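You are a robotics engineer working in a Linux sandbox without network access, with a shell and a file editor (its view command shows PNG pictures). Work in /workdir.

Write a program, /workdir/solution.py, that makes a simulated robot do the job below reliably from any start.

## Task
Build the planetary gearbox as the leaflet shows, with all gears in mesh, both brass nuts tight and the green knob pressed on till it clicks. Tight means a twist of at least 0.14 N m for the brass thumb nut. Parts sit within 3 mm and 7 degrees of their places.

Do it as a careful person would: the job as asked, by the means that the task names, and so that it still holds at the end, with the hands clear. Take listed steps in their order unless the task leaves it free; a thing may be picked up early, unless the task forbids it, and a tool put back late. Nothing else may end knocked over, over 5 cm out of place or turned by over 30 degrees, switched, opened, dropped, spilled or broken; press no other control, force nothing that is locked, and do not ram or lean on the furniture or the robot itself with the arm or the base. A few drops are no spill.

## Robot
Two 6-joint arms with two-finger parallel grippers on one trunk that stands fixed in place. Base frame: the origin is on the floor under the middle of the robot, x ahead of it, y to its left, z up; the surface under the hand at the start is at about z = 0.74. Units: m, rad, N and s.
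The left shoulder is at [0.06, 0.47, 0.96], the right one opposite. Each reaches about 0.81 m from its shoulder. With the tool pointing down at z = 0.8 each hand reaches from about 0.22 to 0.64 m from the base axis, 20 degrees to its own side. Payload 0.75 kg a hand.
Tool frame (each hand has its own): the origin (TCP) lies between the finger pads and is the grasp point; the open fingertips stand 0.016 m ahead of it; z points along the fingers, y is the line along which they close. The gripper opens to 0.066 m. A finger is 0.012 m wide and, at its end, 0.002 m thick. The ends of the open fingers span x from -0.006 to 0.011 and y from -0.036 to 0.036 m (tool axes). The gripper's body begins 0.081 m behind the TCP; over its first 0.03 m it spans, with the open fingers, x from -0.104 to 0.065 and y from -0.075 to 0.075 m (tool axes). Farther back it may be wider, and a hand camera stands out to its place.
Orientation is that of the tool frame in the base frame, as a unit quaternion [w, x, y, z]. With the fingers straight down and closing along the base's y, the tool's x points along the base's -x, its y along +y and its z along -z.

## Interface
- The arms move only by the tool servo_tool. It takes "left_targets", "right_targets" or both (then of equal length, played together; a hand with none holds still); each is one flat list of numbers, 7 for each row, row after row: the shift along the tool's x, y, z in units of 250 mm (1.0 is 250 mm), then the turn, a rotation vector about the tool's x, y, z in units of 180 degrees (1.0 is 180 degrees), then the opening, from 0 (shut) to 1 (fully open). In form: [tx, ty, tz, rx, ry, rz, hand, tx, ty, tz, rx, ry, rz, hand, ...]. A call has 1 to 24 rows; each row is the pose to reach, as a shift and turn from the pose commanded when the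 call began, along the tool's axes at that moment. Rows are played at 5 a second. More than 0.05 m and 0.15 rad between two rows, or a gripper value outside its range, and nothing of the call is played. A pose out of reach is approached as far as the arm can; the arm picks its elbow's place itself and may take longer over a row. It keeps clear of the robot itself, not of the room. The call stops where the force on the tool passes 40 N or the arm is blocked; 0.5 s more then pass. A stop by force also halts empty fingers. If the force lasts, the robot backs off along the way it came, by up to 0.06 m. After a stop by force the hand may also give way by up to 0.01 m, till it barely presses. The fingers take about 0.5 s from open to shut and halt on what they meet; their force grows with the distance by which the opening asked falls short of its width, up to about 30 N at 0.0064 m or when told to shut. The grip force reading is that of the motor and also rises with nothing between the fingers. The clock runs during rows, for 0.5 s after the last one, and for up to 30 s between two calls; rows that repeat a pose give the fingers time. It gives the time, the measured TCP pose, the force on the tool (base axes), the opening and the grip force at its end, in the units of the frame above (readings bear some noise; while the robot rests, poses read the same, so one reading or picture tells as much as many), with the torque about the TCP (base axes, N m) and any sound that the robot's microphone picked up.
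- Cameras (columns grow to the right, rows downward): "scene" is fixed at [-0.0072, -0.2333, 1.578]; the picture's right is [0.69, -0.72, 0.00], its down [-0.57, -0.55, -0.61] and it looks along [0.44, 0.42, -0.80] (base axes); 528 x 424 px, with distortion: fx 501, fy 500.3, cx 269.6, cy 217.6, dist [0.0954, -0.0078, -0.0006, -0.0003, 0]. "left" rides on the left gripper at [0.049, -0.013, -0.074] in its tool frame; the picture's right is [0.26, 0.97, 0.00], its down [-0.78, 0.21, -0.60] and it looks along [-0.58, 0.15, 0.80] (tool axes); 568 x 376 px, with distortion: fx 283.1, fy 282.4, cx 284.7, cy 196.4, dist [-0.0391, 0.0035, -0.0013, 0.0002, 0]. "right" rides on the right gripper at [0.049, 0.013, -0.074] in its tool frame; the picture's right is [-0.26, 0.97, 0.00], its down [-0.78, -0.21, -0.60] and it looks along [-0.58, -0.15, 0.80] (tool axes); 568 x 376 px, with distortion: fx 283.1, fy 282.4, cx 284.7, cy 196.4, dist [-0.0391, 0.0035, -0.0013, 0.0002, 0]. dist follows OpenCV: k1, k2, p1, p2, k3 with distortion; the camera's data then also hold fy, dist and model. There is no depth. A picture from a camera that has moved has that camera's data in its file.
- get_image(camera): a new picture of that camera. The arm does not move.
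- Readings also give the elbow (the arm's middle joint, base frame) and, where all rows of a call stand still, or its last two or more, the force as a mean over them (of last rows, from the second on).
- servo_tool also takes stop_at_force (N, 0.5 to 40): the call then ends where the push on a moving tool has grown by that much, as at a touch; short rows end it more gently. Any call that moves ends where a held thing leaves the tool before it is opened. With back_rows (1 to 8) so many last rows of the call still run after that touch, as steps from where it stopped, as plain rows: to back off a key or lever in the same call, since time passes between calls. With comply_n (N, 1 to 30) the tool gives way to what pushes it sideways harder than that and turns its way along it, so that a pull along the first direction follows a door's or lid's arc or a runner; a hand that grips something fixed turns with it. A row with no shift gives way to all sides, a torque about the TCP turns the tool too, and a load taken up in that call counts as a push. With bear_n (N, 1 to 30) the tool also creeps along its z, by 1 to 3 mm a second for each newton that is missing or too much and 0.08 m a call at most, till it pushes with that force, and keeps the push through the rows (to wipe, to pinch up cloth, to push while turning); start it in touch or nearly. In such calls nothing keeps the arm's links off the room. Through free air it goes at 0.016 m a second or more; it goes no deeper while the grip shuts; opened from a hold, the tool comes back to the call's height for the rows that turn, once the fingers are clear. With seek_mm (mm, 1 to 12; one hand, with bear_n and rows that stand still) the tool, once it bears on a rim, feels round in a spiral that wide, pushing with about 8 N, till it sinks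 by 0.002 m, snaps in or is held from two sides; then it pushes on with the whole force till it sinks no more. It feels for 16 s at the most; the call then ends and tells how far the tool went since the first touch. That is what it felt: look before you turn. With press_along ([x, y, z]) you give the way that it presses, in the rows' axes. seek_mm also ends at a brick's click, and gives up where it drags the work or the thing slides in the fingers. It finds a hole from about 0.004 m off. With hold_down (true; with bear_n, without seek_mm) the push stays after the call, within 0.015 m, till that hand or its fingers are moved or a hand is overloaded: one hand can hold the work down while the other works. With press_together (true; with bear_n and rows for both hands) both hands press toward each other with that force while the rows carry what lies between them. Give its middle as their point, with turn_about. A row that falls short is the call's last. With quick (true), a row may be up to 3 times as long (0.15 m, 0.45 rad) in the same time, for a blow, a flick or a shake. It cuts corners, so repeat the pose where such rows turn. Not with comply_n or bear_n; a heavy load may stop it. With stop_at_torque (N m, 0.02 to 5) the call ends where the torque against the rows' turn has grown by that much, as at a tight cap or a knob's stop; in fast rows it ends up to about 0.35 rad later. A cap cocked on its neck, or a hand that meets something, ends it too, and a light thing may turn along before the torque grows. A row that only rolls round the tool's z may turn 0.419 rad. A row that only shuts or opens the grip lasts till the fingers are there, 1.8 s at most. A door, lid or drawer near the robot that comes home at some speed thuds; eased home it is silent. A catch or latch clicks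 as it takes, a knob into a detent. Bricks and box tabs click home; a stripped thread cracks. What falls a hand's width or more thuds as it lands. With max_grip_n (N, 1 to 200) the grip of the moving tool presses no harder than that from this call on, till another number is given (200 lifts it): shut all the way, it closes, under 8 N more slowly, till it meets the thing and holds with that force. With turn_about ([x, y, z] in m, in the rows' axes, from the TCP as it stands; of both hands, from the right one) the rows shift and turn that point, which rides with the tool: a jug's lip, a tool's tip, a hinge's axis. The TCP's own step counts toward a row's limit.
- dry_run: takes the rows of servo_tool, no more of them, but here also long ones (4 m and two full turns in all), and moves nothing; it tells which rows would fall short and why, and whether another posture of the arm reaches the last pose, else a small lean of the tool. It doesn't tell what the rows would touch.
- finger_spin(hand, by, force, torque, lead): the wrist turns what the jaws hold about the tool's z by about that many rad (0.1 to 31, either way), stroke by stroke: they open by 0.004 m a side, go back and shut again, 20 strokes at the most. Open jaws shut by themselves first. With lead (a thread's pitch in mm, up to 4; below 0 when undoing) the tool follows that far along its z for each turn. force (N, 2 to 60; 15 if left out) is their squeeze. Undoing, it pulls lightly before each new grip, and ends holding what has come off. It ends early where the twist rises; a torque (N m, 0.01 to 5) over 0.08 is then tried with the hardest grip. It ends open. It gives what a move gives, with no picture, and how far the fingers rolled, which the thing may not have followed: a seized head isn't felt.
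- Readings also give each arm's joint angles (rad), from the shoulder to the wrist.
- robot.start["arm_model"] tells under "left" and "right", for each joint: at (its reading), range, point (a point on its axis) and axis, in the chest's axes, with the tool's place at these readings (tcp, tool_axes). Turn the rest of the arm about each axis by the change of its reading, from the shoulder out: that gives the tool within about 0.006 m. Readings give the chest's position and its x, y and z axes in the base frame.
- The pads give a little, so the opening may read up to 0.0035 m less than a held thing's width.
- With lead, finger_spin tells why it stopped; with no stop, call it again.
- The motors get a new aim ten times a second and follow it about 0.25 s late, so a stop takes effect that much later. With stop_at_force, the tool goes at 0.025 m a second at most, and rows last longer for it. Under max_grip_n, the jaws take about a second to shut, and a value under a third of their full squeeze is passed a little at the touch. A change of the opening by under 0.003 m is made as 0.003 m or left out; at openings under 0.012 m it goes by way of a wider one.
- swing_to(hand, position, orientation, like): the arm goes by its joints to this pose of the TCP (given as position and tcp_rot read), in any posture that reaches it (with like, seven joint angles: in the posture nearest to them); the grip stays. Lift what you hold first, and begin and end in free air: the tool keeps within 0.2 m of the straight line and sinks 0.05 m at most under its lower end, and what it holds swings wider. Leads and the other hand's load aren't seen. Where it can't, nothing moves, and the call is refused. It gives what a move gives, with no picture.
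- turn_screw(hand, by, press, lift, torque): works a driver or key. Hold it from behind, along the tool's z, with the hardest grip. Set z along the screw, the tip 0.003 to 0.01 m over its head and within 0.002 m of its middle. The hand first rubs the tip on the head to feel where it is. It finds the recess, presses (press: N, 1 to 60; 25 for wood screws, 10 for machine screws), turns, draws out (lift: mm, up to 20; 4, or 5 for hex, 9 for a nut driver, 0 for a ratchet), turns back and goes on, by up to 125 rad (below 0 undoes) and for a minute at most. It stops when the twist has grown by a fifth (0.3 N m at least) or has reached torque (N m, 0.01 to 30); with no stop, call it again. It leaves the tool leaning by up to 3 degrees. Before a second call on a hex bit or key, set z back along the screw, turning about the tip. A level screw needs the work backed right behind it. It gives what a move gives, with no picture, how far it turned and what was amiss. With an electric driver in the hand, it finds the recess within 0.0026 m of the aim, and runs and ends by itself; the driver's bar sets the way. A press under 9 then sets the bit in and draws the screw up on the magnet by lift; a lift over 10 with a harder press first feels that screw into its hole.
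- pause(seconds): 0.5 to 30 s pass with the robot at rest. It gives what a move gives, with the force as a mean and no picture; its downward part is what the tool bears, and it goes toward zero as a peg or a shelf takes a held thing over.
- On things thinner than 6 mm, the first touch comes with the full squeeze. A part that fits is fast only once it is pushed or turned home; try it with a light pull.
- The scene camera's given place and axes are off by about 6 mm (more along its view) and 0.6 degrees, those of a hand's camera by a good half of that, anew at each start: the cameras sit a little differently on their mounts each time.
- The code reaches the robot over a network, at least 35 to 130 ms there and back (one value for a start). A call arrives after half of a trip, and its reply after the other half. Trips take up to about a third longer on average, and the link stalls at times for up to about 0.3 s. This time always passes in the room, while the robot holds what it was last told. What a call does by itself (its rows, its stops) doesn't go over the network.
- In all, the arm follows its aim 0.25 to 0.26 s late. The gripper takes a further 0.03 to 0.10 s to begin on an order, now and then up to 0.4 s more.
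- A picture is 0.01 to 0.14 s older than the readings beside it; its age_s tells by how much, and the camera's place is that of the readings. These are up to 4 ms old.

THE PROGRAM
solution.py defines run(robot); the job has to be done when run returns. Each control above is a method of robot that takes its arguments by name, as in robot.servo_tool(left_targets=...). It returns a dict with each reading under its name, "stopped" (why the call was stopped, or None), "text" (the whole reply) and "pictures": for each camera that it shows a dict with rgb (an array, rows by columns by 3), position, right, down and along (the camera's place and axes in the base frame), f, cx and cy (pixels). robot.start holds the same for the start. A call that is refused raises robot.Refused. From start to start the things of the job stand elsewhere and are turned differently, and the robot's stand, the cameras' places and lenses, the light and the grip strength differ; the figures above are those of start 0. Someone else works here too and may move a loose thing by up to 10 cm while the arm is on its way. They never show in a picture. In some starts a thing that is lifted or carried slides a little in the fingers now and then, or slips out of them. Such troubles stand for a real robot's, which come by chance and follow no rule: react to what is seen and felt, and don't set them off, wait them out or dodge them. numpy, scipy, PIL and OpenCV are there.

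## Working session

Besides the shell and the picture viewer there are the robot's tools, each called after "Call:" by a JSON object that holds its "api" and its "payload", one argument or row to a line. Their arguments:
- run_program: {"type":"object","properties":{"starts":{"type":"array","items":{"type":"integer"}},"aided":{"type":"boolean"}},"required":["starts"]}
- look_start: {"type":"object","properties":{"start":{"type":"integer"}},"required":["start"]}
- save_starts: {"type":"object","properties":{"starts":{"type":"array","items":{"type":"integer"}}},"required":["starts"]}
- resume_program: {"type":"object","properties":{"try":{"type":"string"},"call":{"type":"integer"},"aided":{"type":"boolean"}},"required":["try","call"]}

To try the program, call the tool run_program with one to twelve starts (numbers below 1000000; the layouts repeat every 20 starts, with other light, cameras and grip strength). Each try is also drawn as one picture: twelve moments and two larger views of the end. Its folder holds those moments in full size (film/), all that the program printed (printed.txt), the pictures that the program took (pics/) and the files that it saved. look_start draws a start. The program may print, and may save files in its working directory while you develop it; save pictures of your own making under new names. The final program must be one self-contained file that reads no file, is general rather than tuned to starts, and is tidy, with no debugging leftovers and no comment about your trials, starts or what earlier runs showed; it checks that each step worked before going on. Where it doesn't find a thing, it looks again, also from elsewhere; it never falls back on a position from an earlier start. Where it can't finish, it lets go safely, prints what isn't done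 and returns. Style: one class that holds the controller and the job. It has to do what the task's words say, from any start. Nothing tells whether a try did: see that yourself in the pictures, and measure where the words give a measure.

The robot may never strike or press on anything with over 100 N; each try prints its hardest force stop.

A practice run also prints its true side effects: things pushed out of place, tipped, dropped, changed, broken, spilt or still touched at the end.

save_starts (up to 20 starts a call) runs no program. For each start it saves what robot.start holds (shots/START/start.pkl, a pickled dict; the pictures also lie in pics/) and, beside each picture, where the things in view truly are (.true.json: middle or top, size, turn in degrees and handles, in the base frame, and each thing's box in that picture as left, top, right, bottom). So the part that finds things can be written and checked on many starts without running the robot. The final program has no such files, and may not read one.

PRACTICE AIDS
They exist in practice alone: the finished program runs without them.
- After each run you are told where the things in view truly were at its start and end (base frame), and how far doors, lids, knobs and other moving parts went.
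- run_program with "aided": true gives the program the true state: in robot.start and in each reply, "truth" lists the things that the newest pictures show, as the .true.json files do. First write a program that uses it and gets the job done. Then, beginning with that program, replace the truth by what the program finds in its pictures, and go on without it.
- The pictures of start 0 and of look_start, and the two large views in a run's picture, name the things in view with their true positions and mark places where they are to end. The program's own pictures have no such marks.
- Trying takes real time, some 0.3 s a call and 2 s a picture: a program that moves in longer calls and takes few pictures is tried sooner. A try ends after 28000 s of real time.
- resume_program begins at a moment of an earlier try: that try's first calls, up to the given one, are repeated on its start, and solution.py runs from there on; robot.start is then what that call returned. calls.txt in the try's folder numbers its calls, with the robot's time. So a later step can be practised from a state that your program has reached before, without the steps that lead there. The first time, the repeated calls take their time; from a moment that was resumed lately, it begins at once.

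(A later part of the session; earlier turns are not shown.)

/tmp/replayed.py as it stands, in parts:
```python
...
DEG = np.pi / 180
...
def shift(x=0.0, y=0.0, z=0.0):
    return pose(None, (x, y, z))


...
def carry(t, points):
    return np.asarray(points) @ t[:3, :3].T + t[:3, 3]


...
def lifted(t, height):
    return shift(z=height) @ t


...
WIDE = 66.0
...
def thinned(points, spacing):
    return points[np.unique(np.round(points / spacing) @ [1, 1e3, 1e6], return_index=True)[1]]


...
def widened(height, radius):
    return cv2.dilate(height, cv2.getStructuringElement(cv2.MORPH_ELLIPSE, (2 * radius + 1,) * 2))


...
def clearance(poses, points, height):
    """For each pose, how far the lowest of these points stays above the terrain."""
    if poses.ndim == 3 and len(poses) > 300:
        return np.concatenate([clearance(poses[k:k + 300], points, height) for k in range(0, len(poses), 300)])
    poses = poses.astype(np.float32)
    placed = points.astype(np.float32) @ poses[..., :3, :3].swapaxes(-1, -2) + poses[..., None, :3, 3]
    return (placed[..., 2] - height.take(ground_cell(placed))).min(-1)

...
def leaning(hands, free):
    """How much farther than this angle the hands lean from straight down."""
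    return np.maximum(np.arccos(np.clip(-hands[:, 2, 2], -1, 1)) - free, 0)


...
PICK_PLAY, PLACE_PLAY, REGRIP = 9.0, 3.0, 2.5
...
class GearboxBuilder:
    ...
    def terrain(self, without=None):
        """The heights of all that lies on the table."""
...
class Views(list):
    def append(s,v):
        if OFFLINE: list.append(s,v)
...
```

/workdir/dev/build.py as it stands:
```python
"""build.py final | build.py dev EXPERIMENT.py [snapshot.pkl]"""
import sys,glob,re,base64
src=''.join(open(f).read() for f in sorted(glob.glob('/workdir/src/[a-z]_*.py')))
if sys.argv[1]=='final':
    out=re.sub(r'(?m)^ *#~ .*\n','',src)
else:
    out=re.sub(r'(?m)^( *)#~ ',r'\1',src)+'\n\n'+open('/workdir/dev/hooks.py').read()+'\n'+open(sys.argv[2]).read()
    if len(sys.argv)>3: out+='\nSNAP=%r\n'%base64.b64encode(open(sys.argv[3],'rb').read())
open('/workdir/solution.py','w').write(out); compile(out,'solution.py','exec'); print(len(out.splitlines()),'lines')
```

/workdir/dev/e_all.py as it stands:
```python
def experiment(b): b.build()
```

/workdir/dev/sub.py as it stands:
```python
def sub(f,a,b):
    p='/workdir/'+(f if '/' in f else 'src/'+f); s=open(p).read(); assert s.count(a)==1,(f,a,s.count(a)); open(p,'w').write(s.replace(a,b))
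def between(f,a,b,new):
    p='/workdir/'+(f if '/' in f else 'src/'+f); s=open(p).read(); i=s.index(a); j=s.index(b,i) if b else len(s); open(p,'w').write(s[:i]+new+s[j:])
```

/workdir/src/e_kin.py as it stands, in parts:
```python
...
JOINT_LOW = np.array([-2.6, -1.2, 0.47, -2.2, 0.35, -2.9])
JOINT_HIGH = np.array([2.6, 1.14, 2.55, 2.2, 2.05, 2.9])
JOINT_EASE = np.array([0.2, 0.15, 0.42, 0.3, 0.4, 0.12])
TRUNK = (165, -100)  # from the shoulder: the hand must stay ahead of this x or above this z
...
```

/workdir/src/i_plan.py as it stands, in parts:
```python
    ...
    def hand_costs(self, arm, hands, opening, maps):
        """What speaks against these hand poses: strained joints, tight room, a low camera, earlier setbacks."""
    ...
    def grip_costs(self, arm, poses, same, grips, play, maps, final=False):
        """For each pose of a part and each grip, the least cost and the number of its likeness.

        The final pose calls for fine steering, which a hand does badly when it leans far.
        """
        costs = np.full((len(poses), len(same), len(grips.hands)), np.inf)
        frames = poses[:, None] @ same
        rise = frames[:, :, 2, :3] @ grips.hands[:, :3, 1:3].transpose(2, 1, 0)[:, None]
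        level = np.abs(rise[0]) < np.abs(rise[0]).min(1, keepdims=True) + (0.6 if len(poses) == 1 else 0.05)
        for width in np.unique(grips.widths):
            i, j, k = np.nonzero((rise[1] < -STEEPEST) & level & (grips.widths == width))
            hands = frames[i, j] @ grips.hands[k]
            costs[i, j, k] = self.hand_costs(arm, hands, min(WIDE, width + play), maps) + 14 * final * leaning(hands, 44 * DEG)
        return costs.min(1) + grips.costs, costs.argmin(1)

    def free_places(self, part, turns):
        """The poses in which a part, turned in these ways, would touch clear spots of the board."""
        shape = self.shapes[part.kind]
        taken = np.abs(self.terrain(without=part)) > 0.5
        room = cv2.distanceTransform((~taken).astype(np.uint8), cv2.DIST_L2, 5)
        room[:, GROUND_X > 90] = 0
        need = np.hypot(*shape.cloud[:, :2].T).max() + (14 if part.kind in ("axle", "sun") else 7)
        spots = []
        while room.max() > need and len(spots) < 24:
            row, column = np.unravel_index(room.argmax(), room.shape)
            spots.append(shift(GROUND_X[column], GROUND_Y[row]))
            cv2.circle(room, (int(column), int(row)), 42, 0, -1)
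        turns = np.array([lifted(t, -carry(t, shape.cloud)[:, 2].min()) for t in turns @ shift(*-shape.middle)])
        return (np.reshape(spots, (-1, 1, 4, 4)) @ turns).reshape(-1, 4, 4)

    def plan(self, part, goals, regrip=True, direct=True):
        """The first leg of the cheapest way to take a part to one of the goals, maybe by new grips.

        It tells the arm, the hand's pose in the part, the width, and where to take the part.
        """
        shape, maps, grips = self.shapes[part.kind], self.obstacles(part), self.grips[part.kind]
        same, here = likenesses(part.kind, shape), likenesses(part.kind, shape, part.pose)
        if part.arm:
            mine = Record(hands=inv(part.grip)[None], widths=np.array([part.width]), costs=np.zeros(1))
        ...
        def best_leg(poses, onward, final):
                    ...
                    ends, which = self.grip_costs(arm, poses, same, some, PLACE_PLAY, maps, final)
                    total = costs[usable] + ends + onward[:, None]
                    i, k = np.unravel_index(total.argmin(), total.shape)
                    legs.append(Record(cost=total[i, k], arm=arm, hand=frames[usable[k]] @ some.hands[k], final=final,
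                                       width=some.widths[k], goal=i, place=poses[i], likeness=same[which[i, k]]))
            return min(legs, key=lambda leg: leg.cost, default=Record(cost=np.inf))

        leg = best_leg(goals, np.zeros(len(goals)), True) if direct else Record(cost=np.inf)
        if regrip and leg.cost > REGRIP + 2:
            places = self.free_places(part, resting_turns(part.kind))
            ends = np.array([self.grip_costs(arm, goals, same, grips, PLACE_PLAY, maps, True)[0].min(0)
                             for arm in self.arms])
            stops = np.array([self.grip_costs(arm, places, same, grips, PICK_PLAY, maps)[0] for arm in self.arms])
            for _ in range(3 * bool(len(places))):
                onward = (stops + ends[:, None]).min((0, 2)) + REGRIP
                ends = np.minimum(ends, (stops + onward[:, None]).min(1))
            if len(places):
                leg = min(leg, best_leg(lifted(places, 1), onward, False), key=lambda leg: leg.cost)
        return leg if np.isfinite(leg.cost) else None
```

View /workdir/v/a.png

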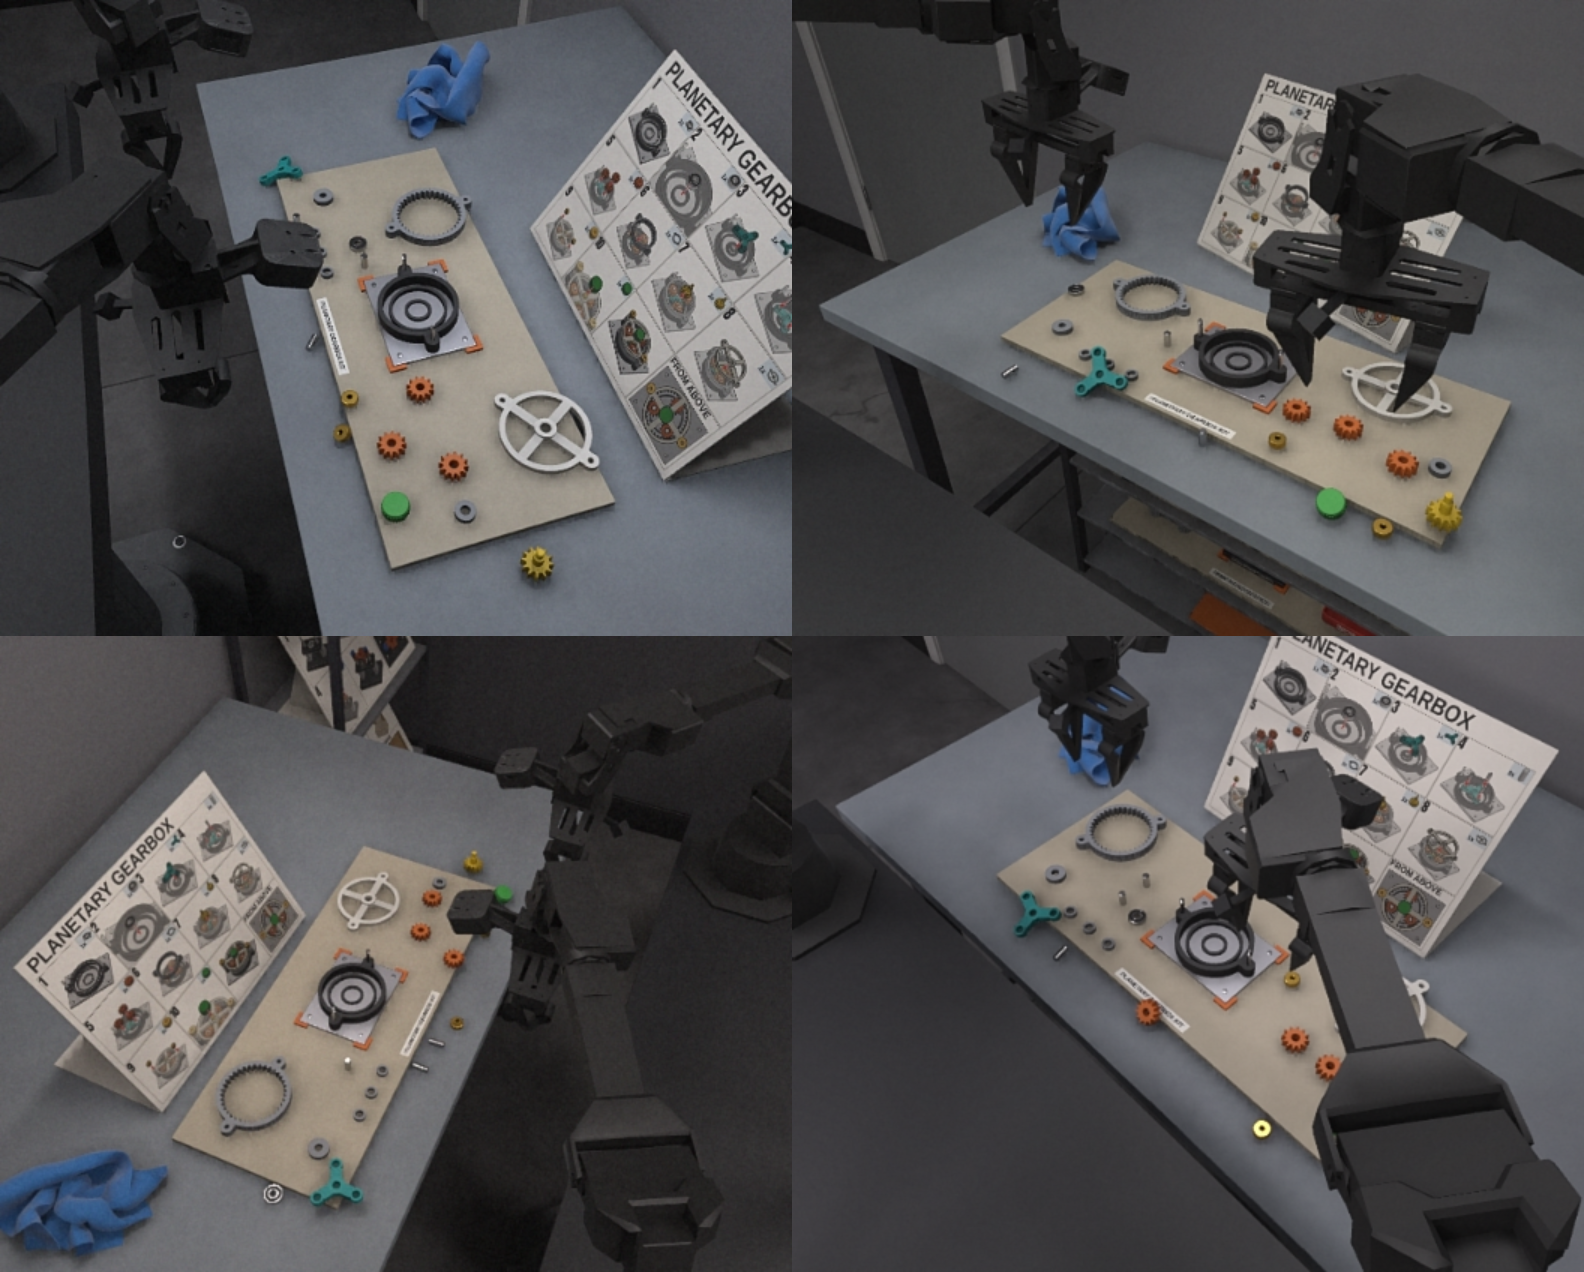

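```bash
cd /workdir; PYTHONPATH=dev:$PYTHONPATH python - <<'EOF'
from sub import *
between('src/i_plan.py','    def free_places(self','    def plan(self','''    def free_places(self, part, turns):
        """The poses in which a part, turned in these ways, would touch clear spots of the board near both arms."""
        shape, margin = self.shapes[part.kind], 14 if part.kind in ("axle", "sun") else 6
        height = widened(self.terrain(without=part), margin)
        spots = np.array([shift(x, y) for x in range(-114, 91, 6) for y in range(-270, 271, 6)])
        reach = np.max([np.linalg.norm(spots[:, :3, 3] - arm.shoulder[:3, 3], axis=1) for arm in self.arms], 0)
        spots, places = spots[reach.argsort()], []
        for turned in turns @ shift(*-shape.middle):
            cloud = carry(turned, shape.cloud)
            free = spots[(clearance(spots, thinned(cloud * [1, 1, 0], 4), height) > -0.5)
                         & (spots[:, 0, 3] + max(cloud[:, 0].min(), -30) - margin > -130)]
            for _ in range(20):
                if len(free):
                    places.append(lifted(free[0] @ turned, -cloud[:, 2].min()))
                    free = free[np.hypot(*(free[:, :2, 3] - free[0, :2, 3]).T) > 42]
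        return np.reshape(places, (-1, 4, 4))

''')
sub('src/i_plan.py','''                leg = min(leg, best_leg(lifted(places, 1), onward, False), key=lambda leg: leg.cost)''','''                onward += REGRIP * (not direct) * (places[:, 2, 2] < 0.5)
                leg = min(leg, best_leg(lifted(places, 1), onward, False), key=lambda leg: leg.cost)''')
sub('src/e_kin.py','JOINT_HIGH = np.array([2.6, 1.14,','JOINT_HIGH = np.array([2.6, 1.19,')
sub('src/e_kin.py','JOINT_EASE = np.array([0.2, 0.15,','JOINT_EASE = np.array([0.2, 0.2,')
EOF
sed -n 8,32p src/i_plan.py | head -5; (python dev/t19.py 101 102 106 107 > /tmp/o1 2>&1 & python dev/t19.py 100 103 104 105 108 109 > /tmp/o2 2>&1; wait); cat /tmp/o1 /tmp/o2
```

```text
    def hand_costs(self, arm, hands, opening, maps):
        """What speaks against these hand poses: strained joints, tight room, a low camera, earlier setbacks."""
        costs = np.full(len(hands), np.inf)
        k = np.flatnonzero(hands[:, 2, 2] < -STEEPEST)
        costs[k] = (strain(self.joints(arm, hands[k])) + 0.5 * strain(self.joints(arm, lifted(hands[k], 25)))
init 0.6480221748352051 {'bearing': 288, 'carrier': 188, 'axle': 216, 'planet': 144, 'ring': 1768, 'sun': 280, 'cover': 780, 'nut': 216, 'knob': 144} [568, 458]
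MB 349
== 101
bear1: l39 c3.7 | carr0: l35 c1.3 | axle1: r46 c3.9 | axle90: l-40>(-108,30,t0) c4.8 r30 c0.4 | axle88: l-38>(-108,30,t0) c4.5 r30 c0.4 | plan0: r40 c1.1 | plan1: r30 c0.4 | plan0: r-30 c1.3 | ring0: l35 c2.4 | sun1: r34 c0.4 | cove0: r-30 c1.6 | nut178: l38>(-108,36,t90) c6.5 r-50 c1.5 | nut52: r-7 c1.3 | knob26: r9 c0.3 | 10 s
== 102
bear3: l8 c0.2 | carr164: NONE | axle90: l-40>(-60,-102,t0) c6.6 l15 c0.2 | axle0: l15 c0.2 | axle1: l15 c0.2 | plan43: l-8 c0.5 | plan0: r35 c0.5 | plan0: r20 c0.2 | ring0: l15 c0.2 | sun115: r-40>(-48,-215,t29) c4.2 r1 c0.3 | cove0: r-25 c1.7 | nut2: r13 c0.2 | nut3: r-42 c2.0 | knob5: r20 c0.3 | 11 s
== 106
bear3: l12 c0.3 | carr37: l-6 c0.9 | axle88: l33>(-108,-84,t0) c4.7 l25 c0.3 | axle1: l14 c0.2 | axle0: l15 c0.2 | plan1: l30 c0.4 | plan0: l40 c1.7 | plan1: r14>(-102,-150,t0) c3.0 l25 c0.3 | ring0: l15 c0.2 | sun0: r15>(-96,-156,t0) c3.0 l25 c0.3 | cove0: r35>(-42,-156,t0) c8.4 l35 c2.5 | nut4: l29 c0.3 | nut5: r11>(-108,-126,t0) c2.9 l20 c0.2 | knob24: l17 c0.9 | 13 s
== 107
bear2: l24 c0.7 | carr19: l6 c0.3 | axle89: l34>(-102,-30,t0) c5.9 l25 c0.3 | axle1: l19 c0.2 | axle1: l34 c0.5 | plan0: l40 c1.7 | plan1: r19>(-102,-72,t0) c3.0 l20 c0.2 | plan0: l-45 c4.3 | ring0: l30 c0.8 | sun1: r19>(-96,-72,t0) c3.0 l25 c0.3 | cove0: r35>(-60,-144,t0) c10.4 l35 c4.2 | nut2: l37 c0.5 | nut31: l9 c1.4 | knob5: r15>(-108,-72,t0) c3.0 l25 c0.3 | 12 s
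MB 588
init 0.6749205589294434 {'bearing': 288, 'carrier': 188, 'axle': 216, 'planet': 144, 'ring': 1768, 'sun': 280, 'cover': 780, 'nut': 216, 'knob': 144} [568, 458]
MB 349
== 100
bear5: l15 c0.2 | carr16: l19 c0.3 | axle1: l14 c0.2 | axle2: l13 c0.2 | axle1: l16 c0.2 | plan21: l4 c0.3 | plan0: l15 c0.2 | plan1: l26 c0.3 | ring0: l15 c0.2 | sun29: r1>(-90,-174,t0) c3.0 l15 c0.2 | cove0: r35>(-60,-174,t0) c3.9 l15 c0.2 | nut2: l10 c0.2 | nut3: l17 c0.2 | knob4: l19 c0.2 | 11 s
== 103
bear52: l-12 c2.1 | carr9: l12 c0.2 | axle1: l15 c0.2 | axle1: l14 c0.2 | axle2: l13 c0.2 | plan24: l1 c0.3 | plan1: r25 c0.3 | plan0: r20 c0.2 | ring0: l15 c0.2 | sun1: r24 c0.3 | cove0: r-25 c1.7 | nut4: l13 c0.2 | nut3: l32 c0.5 | knob4: r21 c0.3 | 1 s
== 104
bear1: l29 c1.3 | carr21: l9 c0.3 | axle1: l34 c0.6 | axle1: r19 c0.2 | axle1: l39 c1.2 | plan1: r30 c0.4 | plan2: r18 c0.2 | plan0: r15 c0.2 | ring0: l30 c0.5 | sun1: r19 c0.2 | cove0: r-20 c0.9 | nut5: r10 c0.2 | nut6: r37 c1.1 | knob43: r-3 c0.5 | 1 s
== 105
bear3: l12 c0.3 | carr0: l15 c0.2 | axle1: l15 c0.2 | axle2: l13 c0.2 | axle3: l17 c0.2 | plan1: l14 c0.2 | plan1: r40 c1.2 | plan0: r40 c0.8 | ring23: l19 c0.7 | sun0: r40 c1.2 | cove0: r-40 c3.8 | nut179: l39>(-102,-24,t90) c6.6 r-50 c1.6 | nut4: l36 c1.0 | knob4: r36 c1.0 | 3 s
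== 108
bear8: l7 c0.3 | carr0: l15 c0.2 | axle1: l15 c0.2 | axle4: l14 c0.2 | axle3: l18 c0.2 | plan29: l2 c0.3 | plan0: r40 c1.0 | plan1: r41 c0.9 | ring0: l-5 c0.5 | sun1: r39 c1.1 | cove0: r35>(-72,-138,t0) c5.7 l-30 c1.9 | nut44: r-8 c0.8 | nut3: r17>(-108,-72,t0) c2.9 l15 c0.2 | knob33: r7 c0.8 | 7 s
== 109
bear2: l10 c0.2 | carr8: l18 c0.2 | axle1: l15 c0.2 | axle90: l35>(-24,96,t0) c5.7 l15 c0.2 | axle1: l19 c0.2 | plan0: r25 c0.3 | plan1: r14 c0.2 | plan1: r15 c0.2 | ring0: l-0 c0.3 | sun90: r-50 c1.7 | cove0: r-15 c0.7 | nut4: r11 c0.2 | nut3: r-26 c2.0 | knob5: r10 c0.2 | 5 s
MB 630
```

```bash
cd /workdir; PYTHONPATH=dev:$PYTHONPATH python - <<'EOF'
from sub import *
sub('src/i_plan.py','''            costs[i, j, k] = self.hand_costs(arm, hands, min(WIDE, width + play), maps) + 14 * final * leaning(hands, 44 * DEG)
''','''            cost = self.hand_costs(arm, hands, min(WIDE, width + play), maps)
            costs[i, j, k] = 1.5 * cost + 14 * leaning(hands, 44 * DEG) if final else cost
''')
sub('src/i_plan.py','leg.cost > REGRIP + 2','leg.cost > REGRIP + 1')
sub('src/i_plan.py','The final pose calls for fine steering, which a hand does badly when it leans far.','The final pose calls for fine steering, which a hand does badly when it is strained or leans far.')
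EOF
(python dev/t19.py 101 102 106 107 > /tmp/o1 2>&1 & python dev/t19.py 100 103 104 105 108 109 > /tmp/o2 2>&1; wait); cat /tmp/o1 /tmp/o2 | grep -v "^init\|^MB"; python dev/build.py dev dev/e_all.py; rm -rf /tmp/src_035; cp -r src /tmp/src_035
```

```text
== 101
bear1: l14>(-108,30,t0) c4.5 r35 c1.7 | carr0: l35 c1.9 | axle1: l14>(-108,30,t0) c4.2 r40 c1.5 | axle90: l-40>(-108,30,t0) c4.9 r30 c0.4 | axle88: l-38>(-108,30,t0) c4.6 r30 c0.4 | plan0: r40 c1.5 | plan1: r30 c0.4 | plan0: r-30 c1.6 | ring0: l35 c3.3 | sun1: r34 c0.6 | cove0: r-30 c2.1 | nut178: l38>(-108,36,t90) c6.7 r-50 c1.6 | nut52: r-7 c1.8 | knob26: r9 c0.5 | 15 s
== 102
bear3: l8 c0.3 | carr164: NONE | axle90: l-40>(-60,-102,t0) c6.6 l15 c0.3 | axle0: l15 c0.3 | axle1: l15 c0.3 | plan43: l-8 c0.6 | plan0: r35 c0.6 | plan0: r20 c0.3 | ring0: l15 c0.3 | sun115: r-40>(-90,-100,t29) c4.3 l-4 c0.4 | cove0: r-25 c1.9 | nut2: r13 c0.3 | nut3: r-42 c2.5 | knob5: r20 c0.3 | 11 s
== 106
bear3: l12 c0.4 | carr37: l-6 c1.0 | axle88: l33>(-108,-84,t0) c4.8 l25 c0.3 | axle1: l14 c0.3 | axle0: l15 c0.3 | plan1: l30 c0.5 | plan0: l40 c1.9 | plan1: r14>(-102,-150,t0) c3.1 l25 c0.4 | ring0: l15 c0.3 | sun0: r15>(-96,-156,t0) c3.0 l25 c0.3 | cove0: r-40>(-72,-180,t0) c8.7 l30 c3.7 | nut4: l29 c0.4 | nut5: r11>(-108,-126,t0) c3.0 l20 c0.3 | knob24: l31 c1.0 | 15 s
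== 107
bear2: l24 c0.9 | carr19: l1 c0.3 | axle89: l34>(-102,-30,t0) c6.0 l25 c0.4 | axle1: l15 c0.3 | axle1: l29 c0.6 | plan0: l40 c2.0 | plan1: r19>(-102,-72,t0) c3.0 l20 c0.3 | plan0: r20>(-102,-72,t0) c3.4 l30 c0.6 | ring0: l30 c1.7 | sun1: r19>(-96,-72,t0) c3.1 l25 c0.3 | cove0: r35>(-60,-144,t0) c10.5 l35 c4.3 | nut2: l37 c0.7 | nut31: l9 c1.5 | knob5: r15>(-108,-72,t0) c3.1 l25 c0.3 | 15 s
== 100
bear5: l15 c0.3 | carr16: l24 c0.3 | axle1: l14 c0.3 | axle2: l13 c0.3 | axle1: l16 c0.3 | plan21: l4 c0.3 | plan0: l15 c0.3 | plan1: l26 c0.4 | ring0: l15 c0.3 | sun29: r1>(-90,-174,t0) c3.1 l15 c0.3 | cove0: r35>(-60,-174,t0) c3.9 l15 c0.3 | nut2: l10 c0.3 | nut3: l17 c0.3 | knob4: l19 c0.3 | 10 s
== 103
bear52: l-12 c2.5 | carr9: l7 c0.3 | axle1: l15 c0.3 | axle1: l14 c0.3 | axle2: l13 c0.3 | plan24: l1 c0.4 | plan1: r25 c0.3 | plan0: r20 c0.3 | ring0: l15 c0.3 | sun1: r24 c0.4 | cove0: r-25 c2.0 | nut4: l18 c0.3 | nut3: l32 c0.6 | knob4: r21 c0.4 | 1 s
== 104
bear1: l34 c1.8 | carr21: l9 c0.5 | axle1: l34 c0.8 | axle1: r19 c0.3 | axle1: l39 c1.6 | plan1: r30 c0.4 | plan2: r18 c0.3 | plan0: r15 c0.3 | ring0: l30 c0.6 | sun1: r19 c0.3 | cove0: r-20 c1.1 | nut5: r10 c0.3 | nut6: r32 c1.3 | knob43: r-3 c0.6 | 1 s
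== 105
bear3: l12 c0.4 | carr0: l15 c0.3 | axle1: l15 c0.3 | axle2: l13 c0.3 | axle3: l17 c0.3 | plan1: l14 c0.3 | plan1: r40 c1.6 | plan0: r40 c1.1 | ring23: l19 c0.8 | sun0: r40 c1.6 | cove0: r-40 c4.6 | nut179: l39>(-102,-24,t90) c6.7 r-50 c1.8 | nut4: l36 c1.1 | knob4: r36 c1.3 | 7 s
== 108
bear8: l7 c0.4 | carr0: l15 c0.3 | axle1: l15 c0.3 | axle4: l14 c0.3 | axle3: l18 c0.3 | plan29: l-3 c0.4 | plan0: r40 c1.3 | plan1: r41 c1.2 | ring0: l-5 c0.7 | sun1: r39 c1.5 | cove0: r35>(-72,-138,t0) c6.3 l-30 c2.4 | nut44: r-8 c0.9 | nut3: r17>(-108,-72,t0) c3.0 l15 c0.3 | knob33: r7 c1.2 | 7 s
== 109
bear2: l10 c0.3 | carr8: l18 c0.3 | axle1: l15 c0.3 | axle90: l35>(-24,96,t0) c5.7 l15 c0.3 | axle1: l19 c0.3 | plan0: r25 c0.3 | plan1: r14 c0.3 | plan1: r15 c0.3 | ring0: l-0 c0.4 | sun90: r-50 c1.8 | cove0: r-15 c0.9 | nut4: r11 c0.3 | nut3: r-26 c2.7 | knob5: r10 c0.3 | 5 s
2270 lines
```

Call:
{"api": "run_program", "payload": {
  "starts": [101,102,103,104,106,107,109,110],
  "aided": true
}}

```text
start 101: the program ran to its end; ended at 2033 s after 942 calls; force stops 0; side effects: none; picture: runs/035_start101/film.png
truly, at the start (base frame, m): black ball bearing middle [0.539, 0.305, 0.744], turned -107.0 degrees; teal planet carrier middle [0.453, 0.267, 0.76], turned 88.0 degrees; steel planet axle middle [0.53, 0.09, 0.764], turned -21.0 degrees; orange planet gear middle [0.459, -0.164, 0.759], turned -11.0 degrees; steel planet axle middle [0.426, -0.009, 0.745], turned -88.0 degrees; orange planet gear middle [0.531, -0.195, 0.759], turned -70.0 degrees; steel planet axle middle [0.432, 0.041, 0.745], turned 91.0 degrees; orange planet gear middle [0.542, -0.273, 0.759], turned 85.0 degrees; grey ring gear middle [0.634, 0.188, 0.759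], turned 83.0 degrees; yellow sun gear middle [0.507, -0.383, 0.763], turned -83.0 degrees; white gearbox cover middle [0.642, -0.225, 0.758], turned -90.0 degrees; brass thumb nut middle [0.411, -0.056, 0.746], turned 10.0 degrees; brass thumb nut middle [0.436, -0.247, 0.749], turned -2.0 degrees; green drive knob middle [0.434, -0.338, 0.753], turned 147.0 degrees; black gearbox housing middle [0.58, -0.03, 0.779], turned -90.0 degrees; gearbox kit board middle [0.58, -0.03, 0.75], turned -90.0 degrees
truly, at the end (base frame, m): teal planet carrier middle [0.58, -0.037, 0.768], turned -179.0 degrees; orange planet gear middle [0.459, -0.164, 0.759], turned -11.0 degrees; orange planet gear middle [0.531, -0.195, 0.759], turned -70.0 degrees; orange planet gear middle [0.542, -0.273, 0.759], turned 85.0 degrees; grey ring gear middle [0.636, 0.205, 0.759], turned 74.0 degrees; yellow sun gear middle [0.507, -0.383, 0.763], turned -83.0 degrees; white gearbox cover middle [0.642, -0.225, 0.758], turned -90.0 degrees; brass thumb nut middle [0.436, -0.247, 0.749], turned -2.0 degrees; green drive knob middle [0.434, -0.338, 0.753], turned 147.0 degrees
Trying again: the axle is nowhere to be seen.
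Trying again: the fingers did not close on the axle as planned.
Trying again: the axle is nowhere to be seen.
Trying again: the axle is nowhere to be seen.
Trying again: the axle is nowhere to be seen.
Giving up: the axle is not where it was.
Not done: axle, axle, planet, planet, planet, ring, sun, cover, nut, nut, knob.
calls 942 cpu 216 MB 961

start 102: the program ran to its end; ended at 2229 s after 1223 calls; force stops 0; side effects: none; picture: runs/035_start102/film.png
truly, at the start (base frame, m): black ball bearing middle [0.39, 0.182, 0.756], turned 21.0 degrees; teal planet carrier middle [0.286, 0.288, 0.75], turned 98.0 degrees; steel planet axle middle [0.278, 0.216, 0.745], turned -79.0 degrees; orange planet gear middle [0.294, 0.056, 0.756], turned 142.0 degrees; steel planet axle middle [0.395, 0.217, 0.764], turned 73.0 degrees; orange planet gear middle [0.395, -0.105, 0.759], turned -90.0 degrees; steel planet axle middle [0.441, 0.218, 0.764], turned -116.0 degrees; orange planet gear middle [0.395, -0.16, 0.759], turned -90.0 degrees; grey ring gear middle [0.484, 0.319, 0.759], turned -25.0 degrees; yellow sun gear middle [0.382, -0.32, 0.753], turned 171.0 degrees; white gearbox cover middle [0.513, -0.151, 0.758], turned -16.0 degrees; brass thumb nut middle [0.461, -0.043, 0.758], turned -172.0 degrees; brass thumb nut middle [0.281, -0.153, 0.746], turned -102.0 degrees; green drive knob middle [0.348, -0.211, 0.759], turned 179.0 degrees; black gearbox housing middle [0.43, 0.07, 0.779], turned -90.0 degrees; gearbox kit board middle [0.43, 0.07, 0.75], turned -90.0 degrees
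truly, at the end (base frame, m): teal planet carrier middle [0.434, 0.064, 0.767], turned -161.0 degrees; orange planet gear middle [0.451, 0.093, 0.783], turned 6.0 degrees; steel planet axle middle [0.402, 0.077, 0.78], turned -43.0 degrees; orange planet gear middle [0.402, 0.077, 0.783], turned 7.0 degrees; steel planet axle middle [0.451, 0.093, 0.78], turned 152.0 degrees; grey ring gear middle [0.431, 0.071, 0.783], turned 90.0 degrees; yellow sun gear middle [0.431, 0.071, 0.792], turned 137.0 degrees; white gearbox cover middle [0.431, 0.071, 0.796], turned 90.0 degrees; brass thumb nut middle [0.431, 0.133, 0.805], turned 136.0 degrees; blue cloth middle [0.614, 0.515, 0.763], its own corners [[0.537, 0.538, 0.741], [0.544, 0.426, 0.747], [0.691, 0.549, 0.741], [0.598, 0.576, 0.758]], 21% lying open
Trying again: the fingers do not get round the sun.
The gearbox is built.
calls 1223 cpu 179 MB 532

start 103: the program ran to its end; ended at 1062 s after 688 calls; force stops 0; side effects: none; picture: runs/035_start103/film.png
truly, at the start (base frame, m): black ball bearing middle [0.295, 0.188, 0.752], turned -175.0 degrees; teal planet carrier middle [0.341, 0.35, 0.76], turned 6.0 degrees; steel planet axle middle [0.369, 0.176, 0.764], turned 114.0 degrees; orange planet gear middle [0.285, 0.026, 0.753], turned -158.0 degrees; steel planet axle middle [0.387, 0.248, 0.764], turned 117.0 degrees; orange planet gear middle [0.395, -0.105, 0.759], turned -90.0 degrees; steel planet axle middle [0.374, 0.408, 0.752], turned -31.0 degrees; orange planet gear middle [0.28, -0.123, 0.747], turned -153.0 degrees; grey ring gear middle [0.511, 0.342, 0.759], turned 85.0 degrees; yellow sun gear middle [0.373, -0.276, 0.763], turned -112.0 degrees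; white gearbox cover middle [0.492, -0.125, 0.758], turned -90.0 degrees; brass thumb nut middle [0.374, -0.042, 0.758], turned 99.0 degrees; brass thumb nut middle [0.342, -0.149, 0.758], turned -13.0 degrees; green drive knob middle [0.282, -0.203, 0.747], turned 146.0 degrees; black gearbox housing middle [0.43, 0.07, 0.779], turned -90.0 degrees; gearbox kit board middle [0.43, 0.07, 0.75], turned -90.0 degrees
truly, at the end (base frame, m): black ball bearing middle [0.431, 0.07, 0.762], turned 42.0 degrees; teal planet carrier middle [0.424, 0.073, 0.767], turned 67.0 degrees; steel planet axle middle [0.403, 0.081, 0.78], turned -57.0 degrees; orange planet gear middle [0.403, 0.081, 0.783], turned 50.0 degrees; steel planet axle middle [0.455, 0.088, 0.78], turned 172.0 degrees; orange planet gear middle [0.435, 0.04, 0.783], turned 109.0 degrees; steel planet axle middle [0.435, 0.04, 0.78], turned 98.0 degrees; orange planet gear middle [0.455, 0.088, 0.783], turned -150.0 degrees; yellow sun gear middle [0.373, -0.276, 0.763], turned -112.0 degrees; white gearbox cover middle [0.492, -0.125, 0.758], turned -90.0 degrees; brass thumb nut middle [0.374, -0.042, 0.758], turned 99.0 degrees; green drive knob middle [0.282, -0.203, 0.747], turned 146.0 degrees
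Trying again: a planet's teeth are in the ring's way.
Trying again: a planet's teeth are in the ring's way.
Trying again: the planet is not where it was.
Trying again: a planet's teeth are in the ring's way.
Trying again: a planet's teeth are in the ring's way.
Trying again: a planet's teeth are in the ring's way.
Giving up: a planet's teeth are in the ring's way.
Not done: planet, ring, sun, cover, nut, nut, knob.
calls 688 cpu 108 MB 396

start 104: the program ran to its end; ended at 2626 s after 1443 calls; force stops 0; side effects: none; picture: runs/035_start104/film.png
truly, at the start (base frame, m): black ball bearing middle [0.465, 0.132, 0.756], turned 77.0 degrees; teal planet carrier middle [0.387, 0.128, 0.749], turned 167.0 degrees; steel planet axle middle [0.518, 0.296, 0.752], turned -96.0 degrees; orange planet gear middle [0.495, -0.15, 0.759], turned -90.0 degrees; steel planet axle middle [0.39, 0.014, 0.752], turned 32.0 degrees; orange planet gear middle [0.44, -0.297, 0.759], turned -68.0 degrees; steel planet axle middle [0.555, 0.075, 0.764], turned 145.0 degrees; orange planet gear middle [0.495, -0.26, 0.759], turned -90.0 degrees; grey ring gear middle [0.618, 0.174, 0.759], turned 155.0 degrees; yellow sun gear middle [0.515, -0.4, 0.763], turned 159.0 degrees; white gearbox cover middle [0.592, -0.225, 0.758], turned -90.0 degrees; brass thumb nut middle [0.435, -0.131, 0.758], turned 47.0 degrees; brass thumb nut middle [0.386, -0.269, 0.746], turned -178.0 degrees; green drive knob middle [0.394, -0.209, 0.756], turned -2.0 degrees; black gearbox housing middle [0.53, -0.03, 0.779], turned -90.0 degrees; gearbox kit board middle [0.53, -0.03, 0.75], turned -90.0 degrees
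truly, at the end (base frame, m): teal planet carrier middle [0.536, -0.023, 0.767], turned -41.0 degrees; steel planet axle middle [0.551, -0.006, 0.78], turned -39.0 degrees; orange planet gear middle [0.541, -0.057, 0.783], turned -144.0 degrees; orange planet gear middle [0.551, -0.006, 0.783], turned 37.0 degrees; orange planet gear middle [0.501, -0.023, 0.783], turned -143.0 degrees; grey ring gear middle [0.531, -0.029, 0.783], turned 90.0 degrees; yellow sun gear middle [0.531, -0.029, 0.792], turned 46.0 degrees; white gearbox cover middle [0.531, -0.028, 0.796], turned -90.0 degrees; brass thumb nut middle [0.531, 0.033, 0.805], turned -54.0 degrees; brass thumb nut middle [0.531, -0.091, 0.805], turned -22.0 degrees; green drive knob middle [0.531, -0.029, 0.812], turned -101.0 degrees
Trying again: a planet's teeth are in the ring's way.
Trying again: a planet's teeth are in the ring's way.
Trying again: a planet's teeth are in the ring's way.
Trying again: a planet's teeth are in the ring's way.
Trying again: a planet's teeth are in the ring's way.
The gearbox is built.
calls 1443 cpu 236 MB 824

start 106: the program ran to its end; ended at 2561 s after 1345 calls; force stops 0; side effects: none; picture: runs/035_start106/film.png
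truly, at the start (base frame, m): black ball bearing middle [0.596, 0.426, 0.756], turned 56.0 degrees; teal planet carrier middle [0.454, 0.246, 0.76], turned -174.0 degrees; steel planet axle middle [0.405, 0.375, 0.745], turned 87.0 degrees; orange planet gear middle [0.537, 0.01, 0.759], turned -169.0 degrees; steel planet axle middle [0.563, 0.226, 0.764], turned -117.0 degrees; orange planet gear middle [0.545, -0.055, 0.759], turned -90.0 degrees; steel planet axle middle [0.439, 0.084, 0.752], turned 101.0 degrees; orange planet gear middle [0.525, -0.129, 0.759], turned -126.0 degrees; grey ring gear middle [0.642, 0.315, 0.759], turned -90.0 degrees; yellow sun gear middle [0.473, -0.191, 0.775], turned -82.0 degrees; white gearbox cover middle [0.642, -0.075, 0.758], turned -90.0 degrees; brass thumb nut middle [0.477, 0.004, 0.758], turned 83.0 degrees; brass thumb nut middle [0.436, -0.143, 0.746], turned 87.0 degrees; green drive knob middle [0.433, -0.086, 0.753], turned -123.0 degrees; black gearbox housing middle [0.58, 0.12, 0.779], turned -90.0 degrees
truly, at the end (base frame, m): teal planet carrier middle [0.576, 0.125, 0.767], turned 37.0 degrees; steel planet axle middle [0.563, 0.143, 0.78], turned -80.0 degrees; orange planet gear middle [0.568, 0.092, 0.783], turned -149.0 degrees; steel planet axle middle [0.568, 0.092, 0.78], turned -50.0 degrees; orange planet gear middle [0.563, 0.143, 0.783], turned -28.0 degrees; orange planet gear middle [0.61, 0.123, 0.783], turned -118.0 degrees; grey ring gear middle [0.58, 0.12, 0.783], turned -90.0 degrees; yellow sun gear middle [0.58, 0.119, 0.792], turned -34.0 degrees; white gearbox cover middle [0.58, 0.12, 0.796], turned -90.0 degrees; brass thumb nut middle [0.58, 0.057, 0.805], turned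 9.0 degrees; brass thumb nut middle [0.58, 0.181, 0.805], turned -105.0 degrees; green drive knob middle [0.58, 0.119, 0.812], turned 179.0 degrees
The gearbox is built.
calls 1345 cpu 181 MB 511

start 107: the program ran to its end; ended at 3291 s after 1686 calls; force stops 1, the hardest at 40 N; side effects: none; picture: runs/035_start107/film.png
truly, at the start (base frame, m): black ball bearing middle [0.535, 0.215, 0.756], turned -90.0 degrees; teal planet carrier middle [0.468, 0.399, 0.752], turned -138.0 degrees; steel planet axle middle [0.434, 0.071, 0.745], turned 142.0 degrees; orange planet gear middle [0.545, -0.05, 0.759], turned -90.0 degrees; steel planet axle middle [0.461, 0.279, 0.764], turned -37.0 degrees; orange planet gear middle [0.55, -0.161, 0.759], turned 156.0 degrees; steel planet axle middle [0.534, 0.173, 0.764], turned -5.0 degrees; orange planet gear middle [0.49, -0.114, 0.759], turned 42.0 degrees; grey ring gear middle [0.649, 0.236, 0.759], turned 11.0 degrees; yellow sun gear middle [0.598, -0.29, 0.763], turned 154.0 degrees; white gearbox cover middle [0.669, -0.147, 0.758], turned -58.0 degrees; brass thumb nut middle [0.459, -0.038, 0.758], turned -10.0 degrees; brass thumb nut middle [0.441, -0.076, 0.749], turned 91.0 degrees; green drive knob middle [0.473, -0.188, 0.759], turned -2.0 degrees; black gearbox housing middle [0.58, 0.07, 0.779], turned -90.0 degrees; gearbox kit board middle [0.58, 0.07, 0.75], turned -90.0 degrees
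truly, at the end (base frame, m): teal planet carrier middle [0.574, 0.073, 0.767], turned 69.0 degrees; orange planet gear middle [0.604, 0.089, 0.783], turned -122.0 degrees; steel planet axle middle [0.605, 0.088, 0.78], turned -152.0 degrees; orange planet gear middle [0.585, 0.04, 0.783], turned 117.0 degrees; steel planet axle middle [0.553, 0.081, 0.78], turned 106.0 degrees; orange planet gear middle [0.553, 0.081, 0.783], turned 177.0 degrees; grey ring gear middle [0.581, 0.07, 0.783], turned 90.0 degrees; yellow sun gear middle [0.581, 0.07, 0.792], turned 154.0 degrees; white gearbox cover middle [0.581, 0.07, 0.796], turned -90.0 degrees; brass thumb nut middle [0.581, 0.131, 0.805], turned 6.0 degrees; brass thumb nut middle [0.58, 0.007, 0.805], turned -48.0 degrees; green drive knob middle [0.581, 0.07, 0.812], turned -149.0 degrees
Trying again: the bearing is not where it was.
Trying again: a planet's teeth are in the ring's way.
Trying again: a planet's teeth are in the ring's way.
Trying again: a planet's teeth are in the ring's way.
Trying again: the nut is not on its stud.
Trying again: the nut is not on its stud.
The gearbox is built.
calls 1686 cpu 237 MB 544

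start 109: the program ran to its end; ended at 2129 s after 1159 calls; force stops 1, the hardest at 40 N; side effects: none; picture: runs/035_start109/film.png
truly, at the start (base frame, m): black ball bearing middle [0.366, 0.331, 0.756], turned 91.0 degrees; teal planet carrier middle [0.375, 0.258, 0.762], turned -33.0 degrees; steel planet axle middle [0.451, 0.309, 0.764], turned -76.0 degrees; orange planet gear middle [0.395, -0.1, 0.759], turned -90.0 degrees; steel planet axle middle [0.277, 0.212, 0.745], turned -111.0 degrees; orange planet gear middle [0.375, -0.203, 0.759], turned -45.0 degrees; steel planet axle middle [0.29, 0.321, 0.752], turned -127.0 degrees; orange planet gear middle [0.276, -0.134, 0.747], turned -105.0 degrees; grey ring gear middle [0.492, 0.215, 0.759], turned -90.0 degrees; yellow sun gear middle [0.323, -0.358, 0.757], turned 2.0 degrees; white gearbox cover middle [0.52, -0.224, 0.758], turned 63.0 degrees; brass thumb nut middle [0.308, -0.089, 0.758], turned -176.0 degrees; brass thumb nut middle [0.288, -0.241, 0.746], turned 116.0 degrees; green drive knob middle [0.321, -0.196, 0.759], turned 85.0 degrees; black gearbox housing middle [0.43, 0.02, 0.779], turned -90.0 degrees; gearbox kit board middle [0.43, 0.02, 0.75], turned -90.0 degrees
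truly, at the end (base frame, m): teal planet carrier middle [0.422, 0.021, 0.767], turned 89.0 degrees; steel planet axle middle [0.445, 0.046, 0.78], turned 80.0 degrees; orange planet gear middle [0.445, -0.005, 0.783], turned -16.0 degrees; orange planet gear middle [0.4, 0.021, 0.783], turned -165.0 degrees; orange planet gear middle [0.445, 0.047, 0.783], turned 163.0 degrees; grey ring gear middle [0.43, 0.02, 0.783], turned -91.0 degrees; yellow sun gear middle [0.43, 0.021, 0.792], turned 120.0 degrees; white gearbox cover middle [0.43, 0.021, 0.796], turned 90.0 degrees; brass thumb nut middle [0.43, 0.082, 0.805], turned 147.0 degrees; brass thumb nut middle [0.429, -0.042, 0.805], turned -90.0 degrees; green drive knob middle [0.43, 0.021, 0.812], turned 19.0 degrees; blue cloth middle [0.614, 0.465, 0.763], its own corners [[0.537, 0.489, 0.741], [0.544, 0.376, 0.747], [0.691, 0.499, 0.741], [0.598, 0.527, 0.758]], 21% lying open
Trying again: the axle is nowhere to be seen.
The gearbox is built.
calls 1159 cpu 164 MB 671

start 110: the program ran to its end; ended at 3565 s after 1763 calls; force stops 2, the hardest at 40 N; side effects: none; picture: runs/035_start110/film.png
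truly, at the start (base frame, m): black ball bearing middle [0.448, 0.33, 0.756], turned 97.0 degrees; teal planet carrier middle [0.333, 0.267, 0.749], turned 74.0 degrees; steel planet axle middle [0.338, -0.055, 0.752], turned -138.0 degrees; orange planet gear middle [0.445, -0.1, 0.759], turned -90.0 degrees; steel planet axle middle [0.308, 0.003, 0.745], turned 91.0 degrees; orange planet gear middle [0.445, -0.155, 0.759], turned -90.0 degrees; steel planet axle middle [0.354, -0.114, 0.764], turned -26.0 degrees; orange planet gear middle [0.445, -0.21, 0.759], turned -90.0 degrees; grey ring gear middle [0.534, 0.281, 0.759], turned 89.0 degrees; yellow sun gear middle [0.47, -0.336, 0.763], turned -155.0 degrees; white gearbox cover middle [0.542, -0.175, 0.758], turned -90.0 degrees; brass thumb nut middle [0.326, 0.14, 0.746], turned 32.0 degrees; brass thumb nut middle [0.385, -0.13, 0.758], turned 71.0 degrees; green drive knob middle [0.332, -0.181, 0.747], turned 83.0 degrees; black gearbox housing middle [0.48, 0.02, 0.779], turned -90.0 degrees; gearbox kit board middle [0.48, 0.02, 0.75], turned -90.0 degrees
truly, at the end (base frame, m): teal planet carrier middle [0.5, 0.042, 0.771], turned -101.0 degrees; steel planet axle middle [0.522, 0.037, 0.783], turned -110.0 degrees; orange planet gear middle [0.483, 0.071, 0.788], turned -121.0 degrees; orange planet gear middle [0.522, 0.037, 0.786], turned -178.0 degrees; steel planet axle middle [0.473, 0.02, 0.783], turned -112.0 degrees; orange planet gear middle [0.473, 0.02, 0.786], turned -180.0 degrees; grey ring gear middle [0.493, 0.043, 0.786], turned 108.0 degrees; yellow sun gear middle [0.492, 0.042, 0.795], turned 143.0 degrees; white gearbox cover middle [0.492, 0.043, 0.8], turned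 -72.0 degrees; brass thumb nut middle [0.473, 0.101, 0.811], turned 85.0 degrees; brass thumb nut middle [0.511, -0.017, 0.807], turned 42.0 degrees; green drive knob middle [0.332, -0.181, 0.747], turned 83.0 degrees
Trying again: a planet's teeth are in the ring's way.
Trying again: a planet's teeth are in the ring's way.
Trying again: the nut is not seen in its place.
Trying again: the nut is not on its stud.
Trying again: the nut slipped out of the fingers.
Trying again: the nut is nowhere to be seen.
Trying again: the nut is nowhere to be seen.
Trying again: the nut is nowhere to be seen.
Giving up: the nut is nowhere to be seen.
Not done: nut, knob.
calls 1763 cpu 404 MB 828
```

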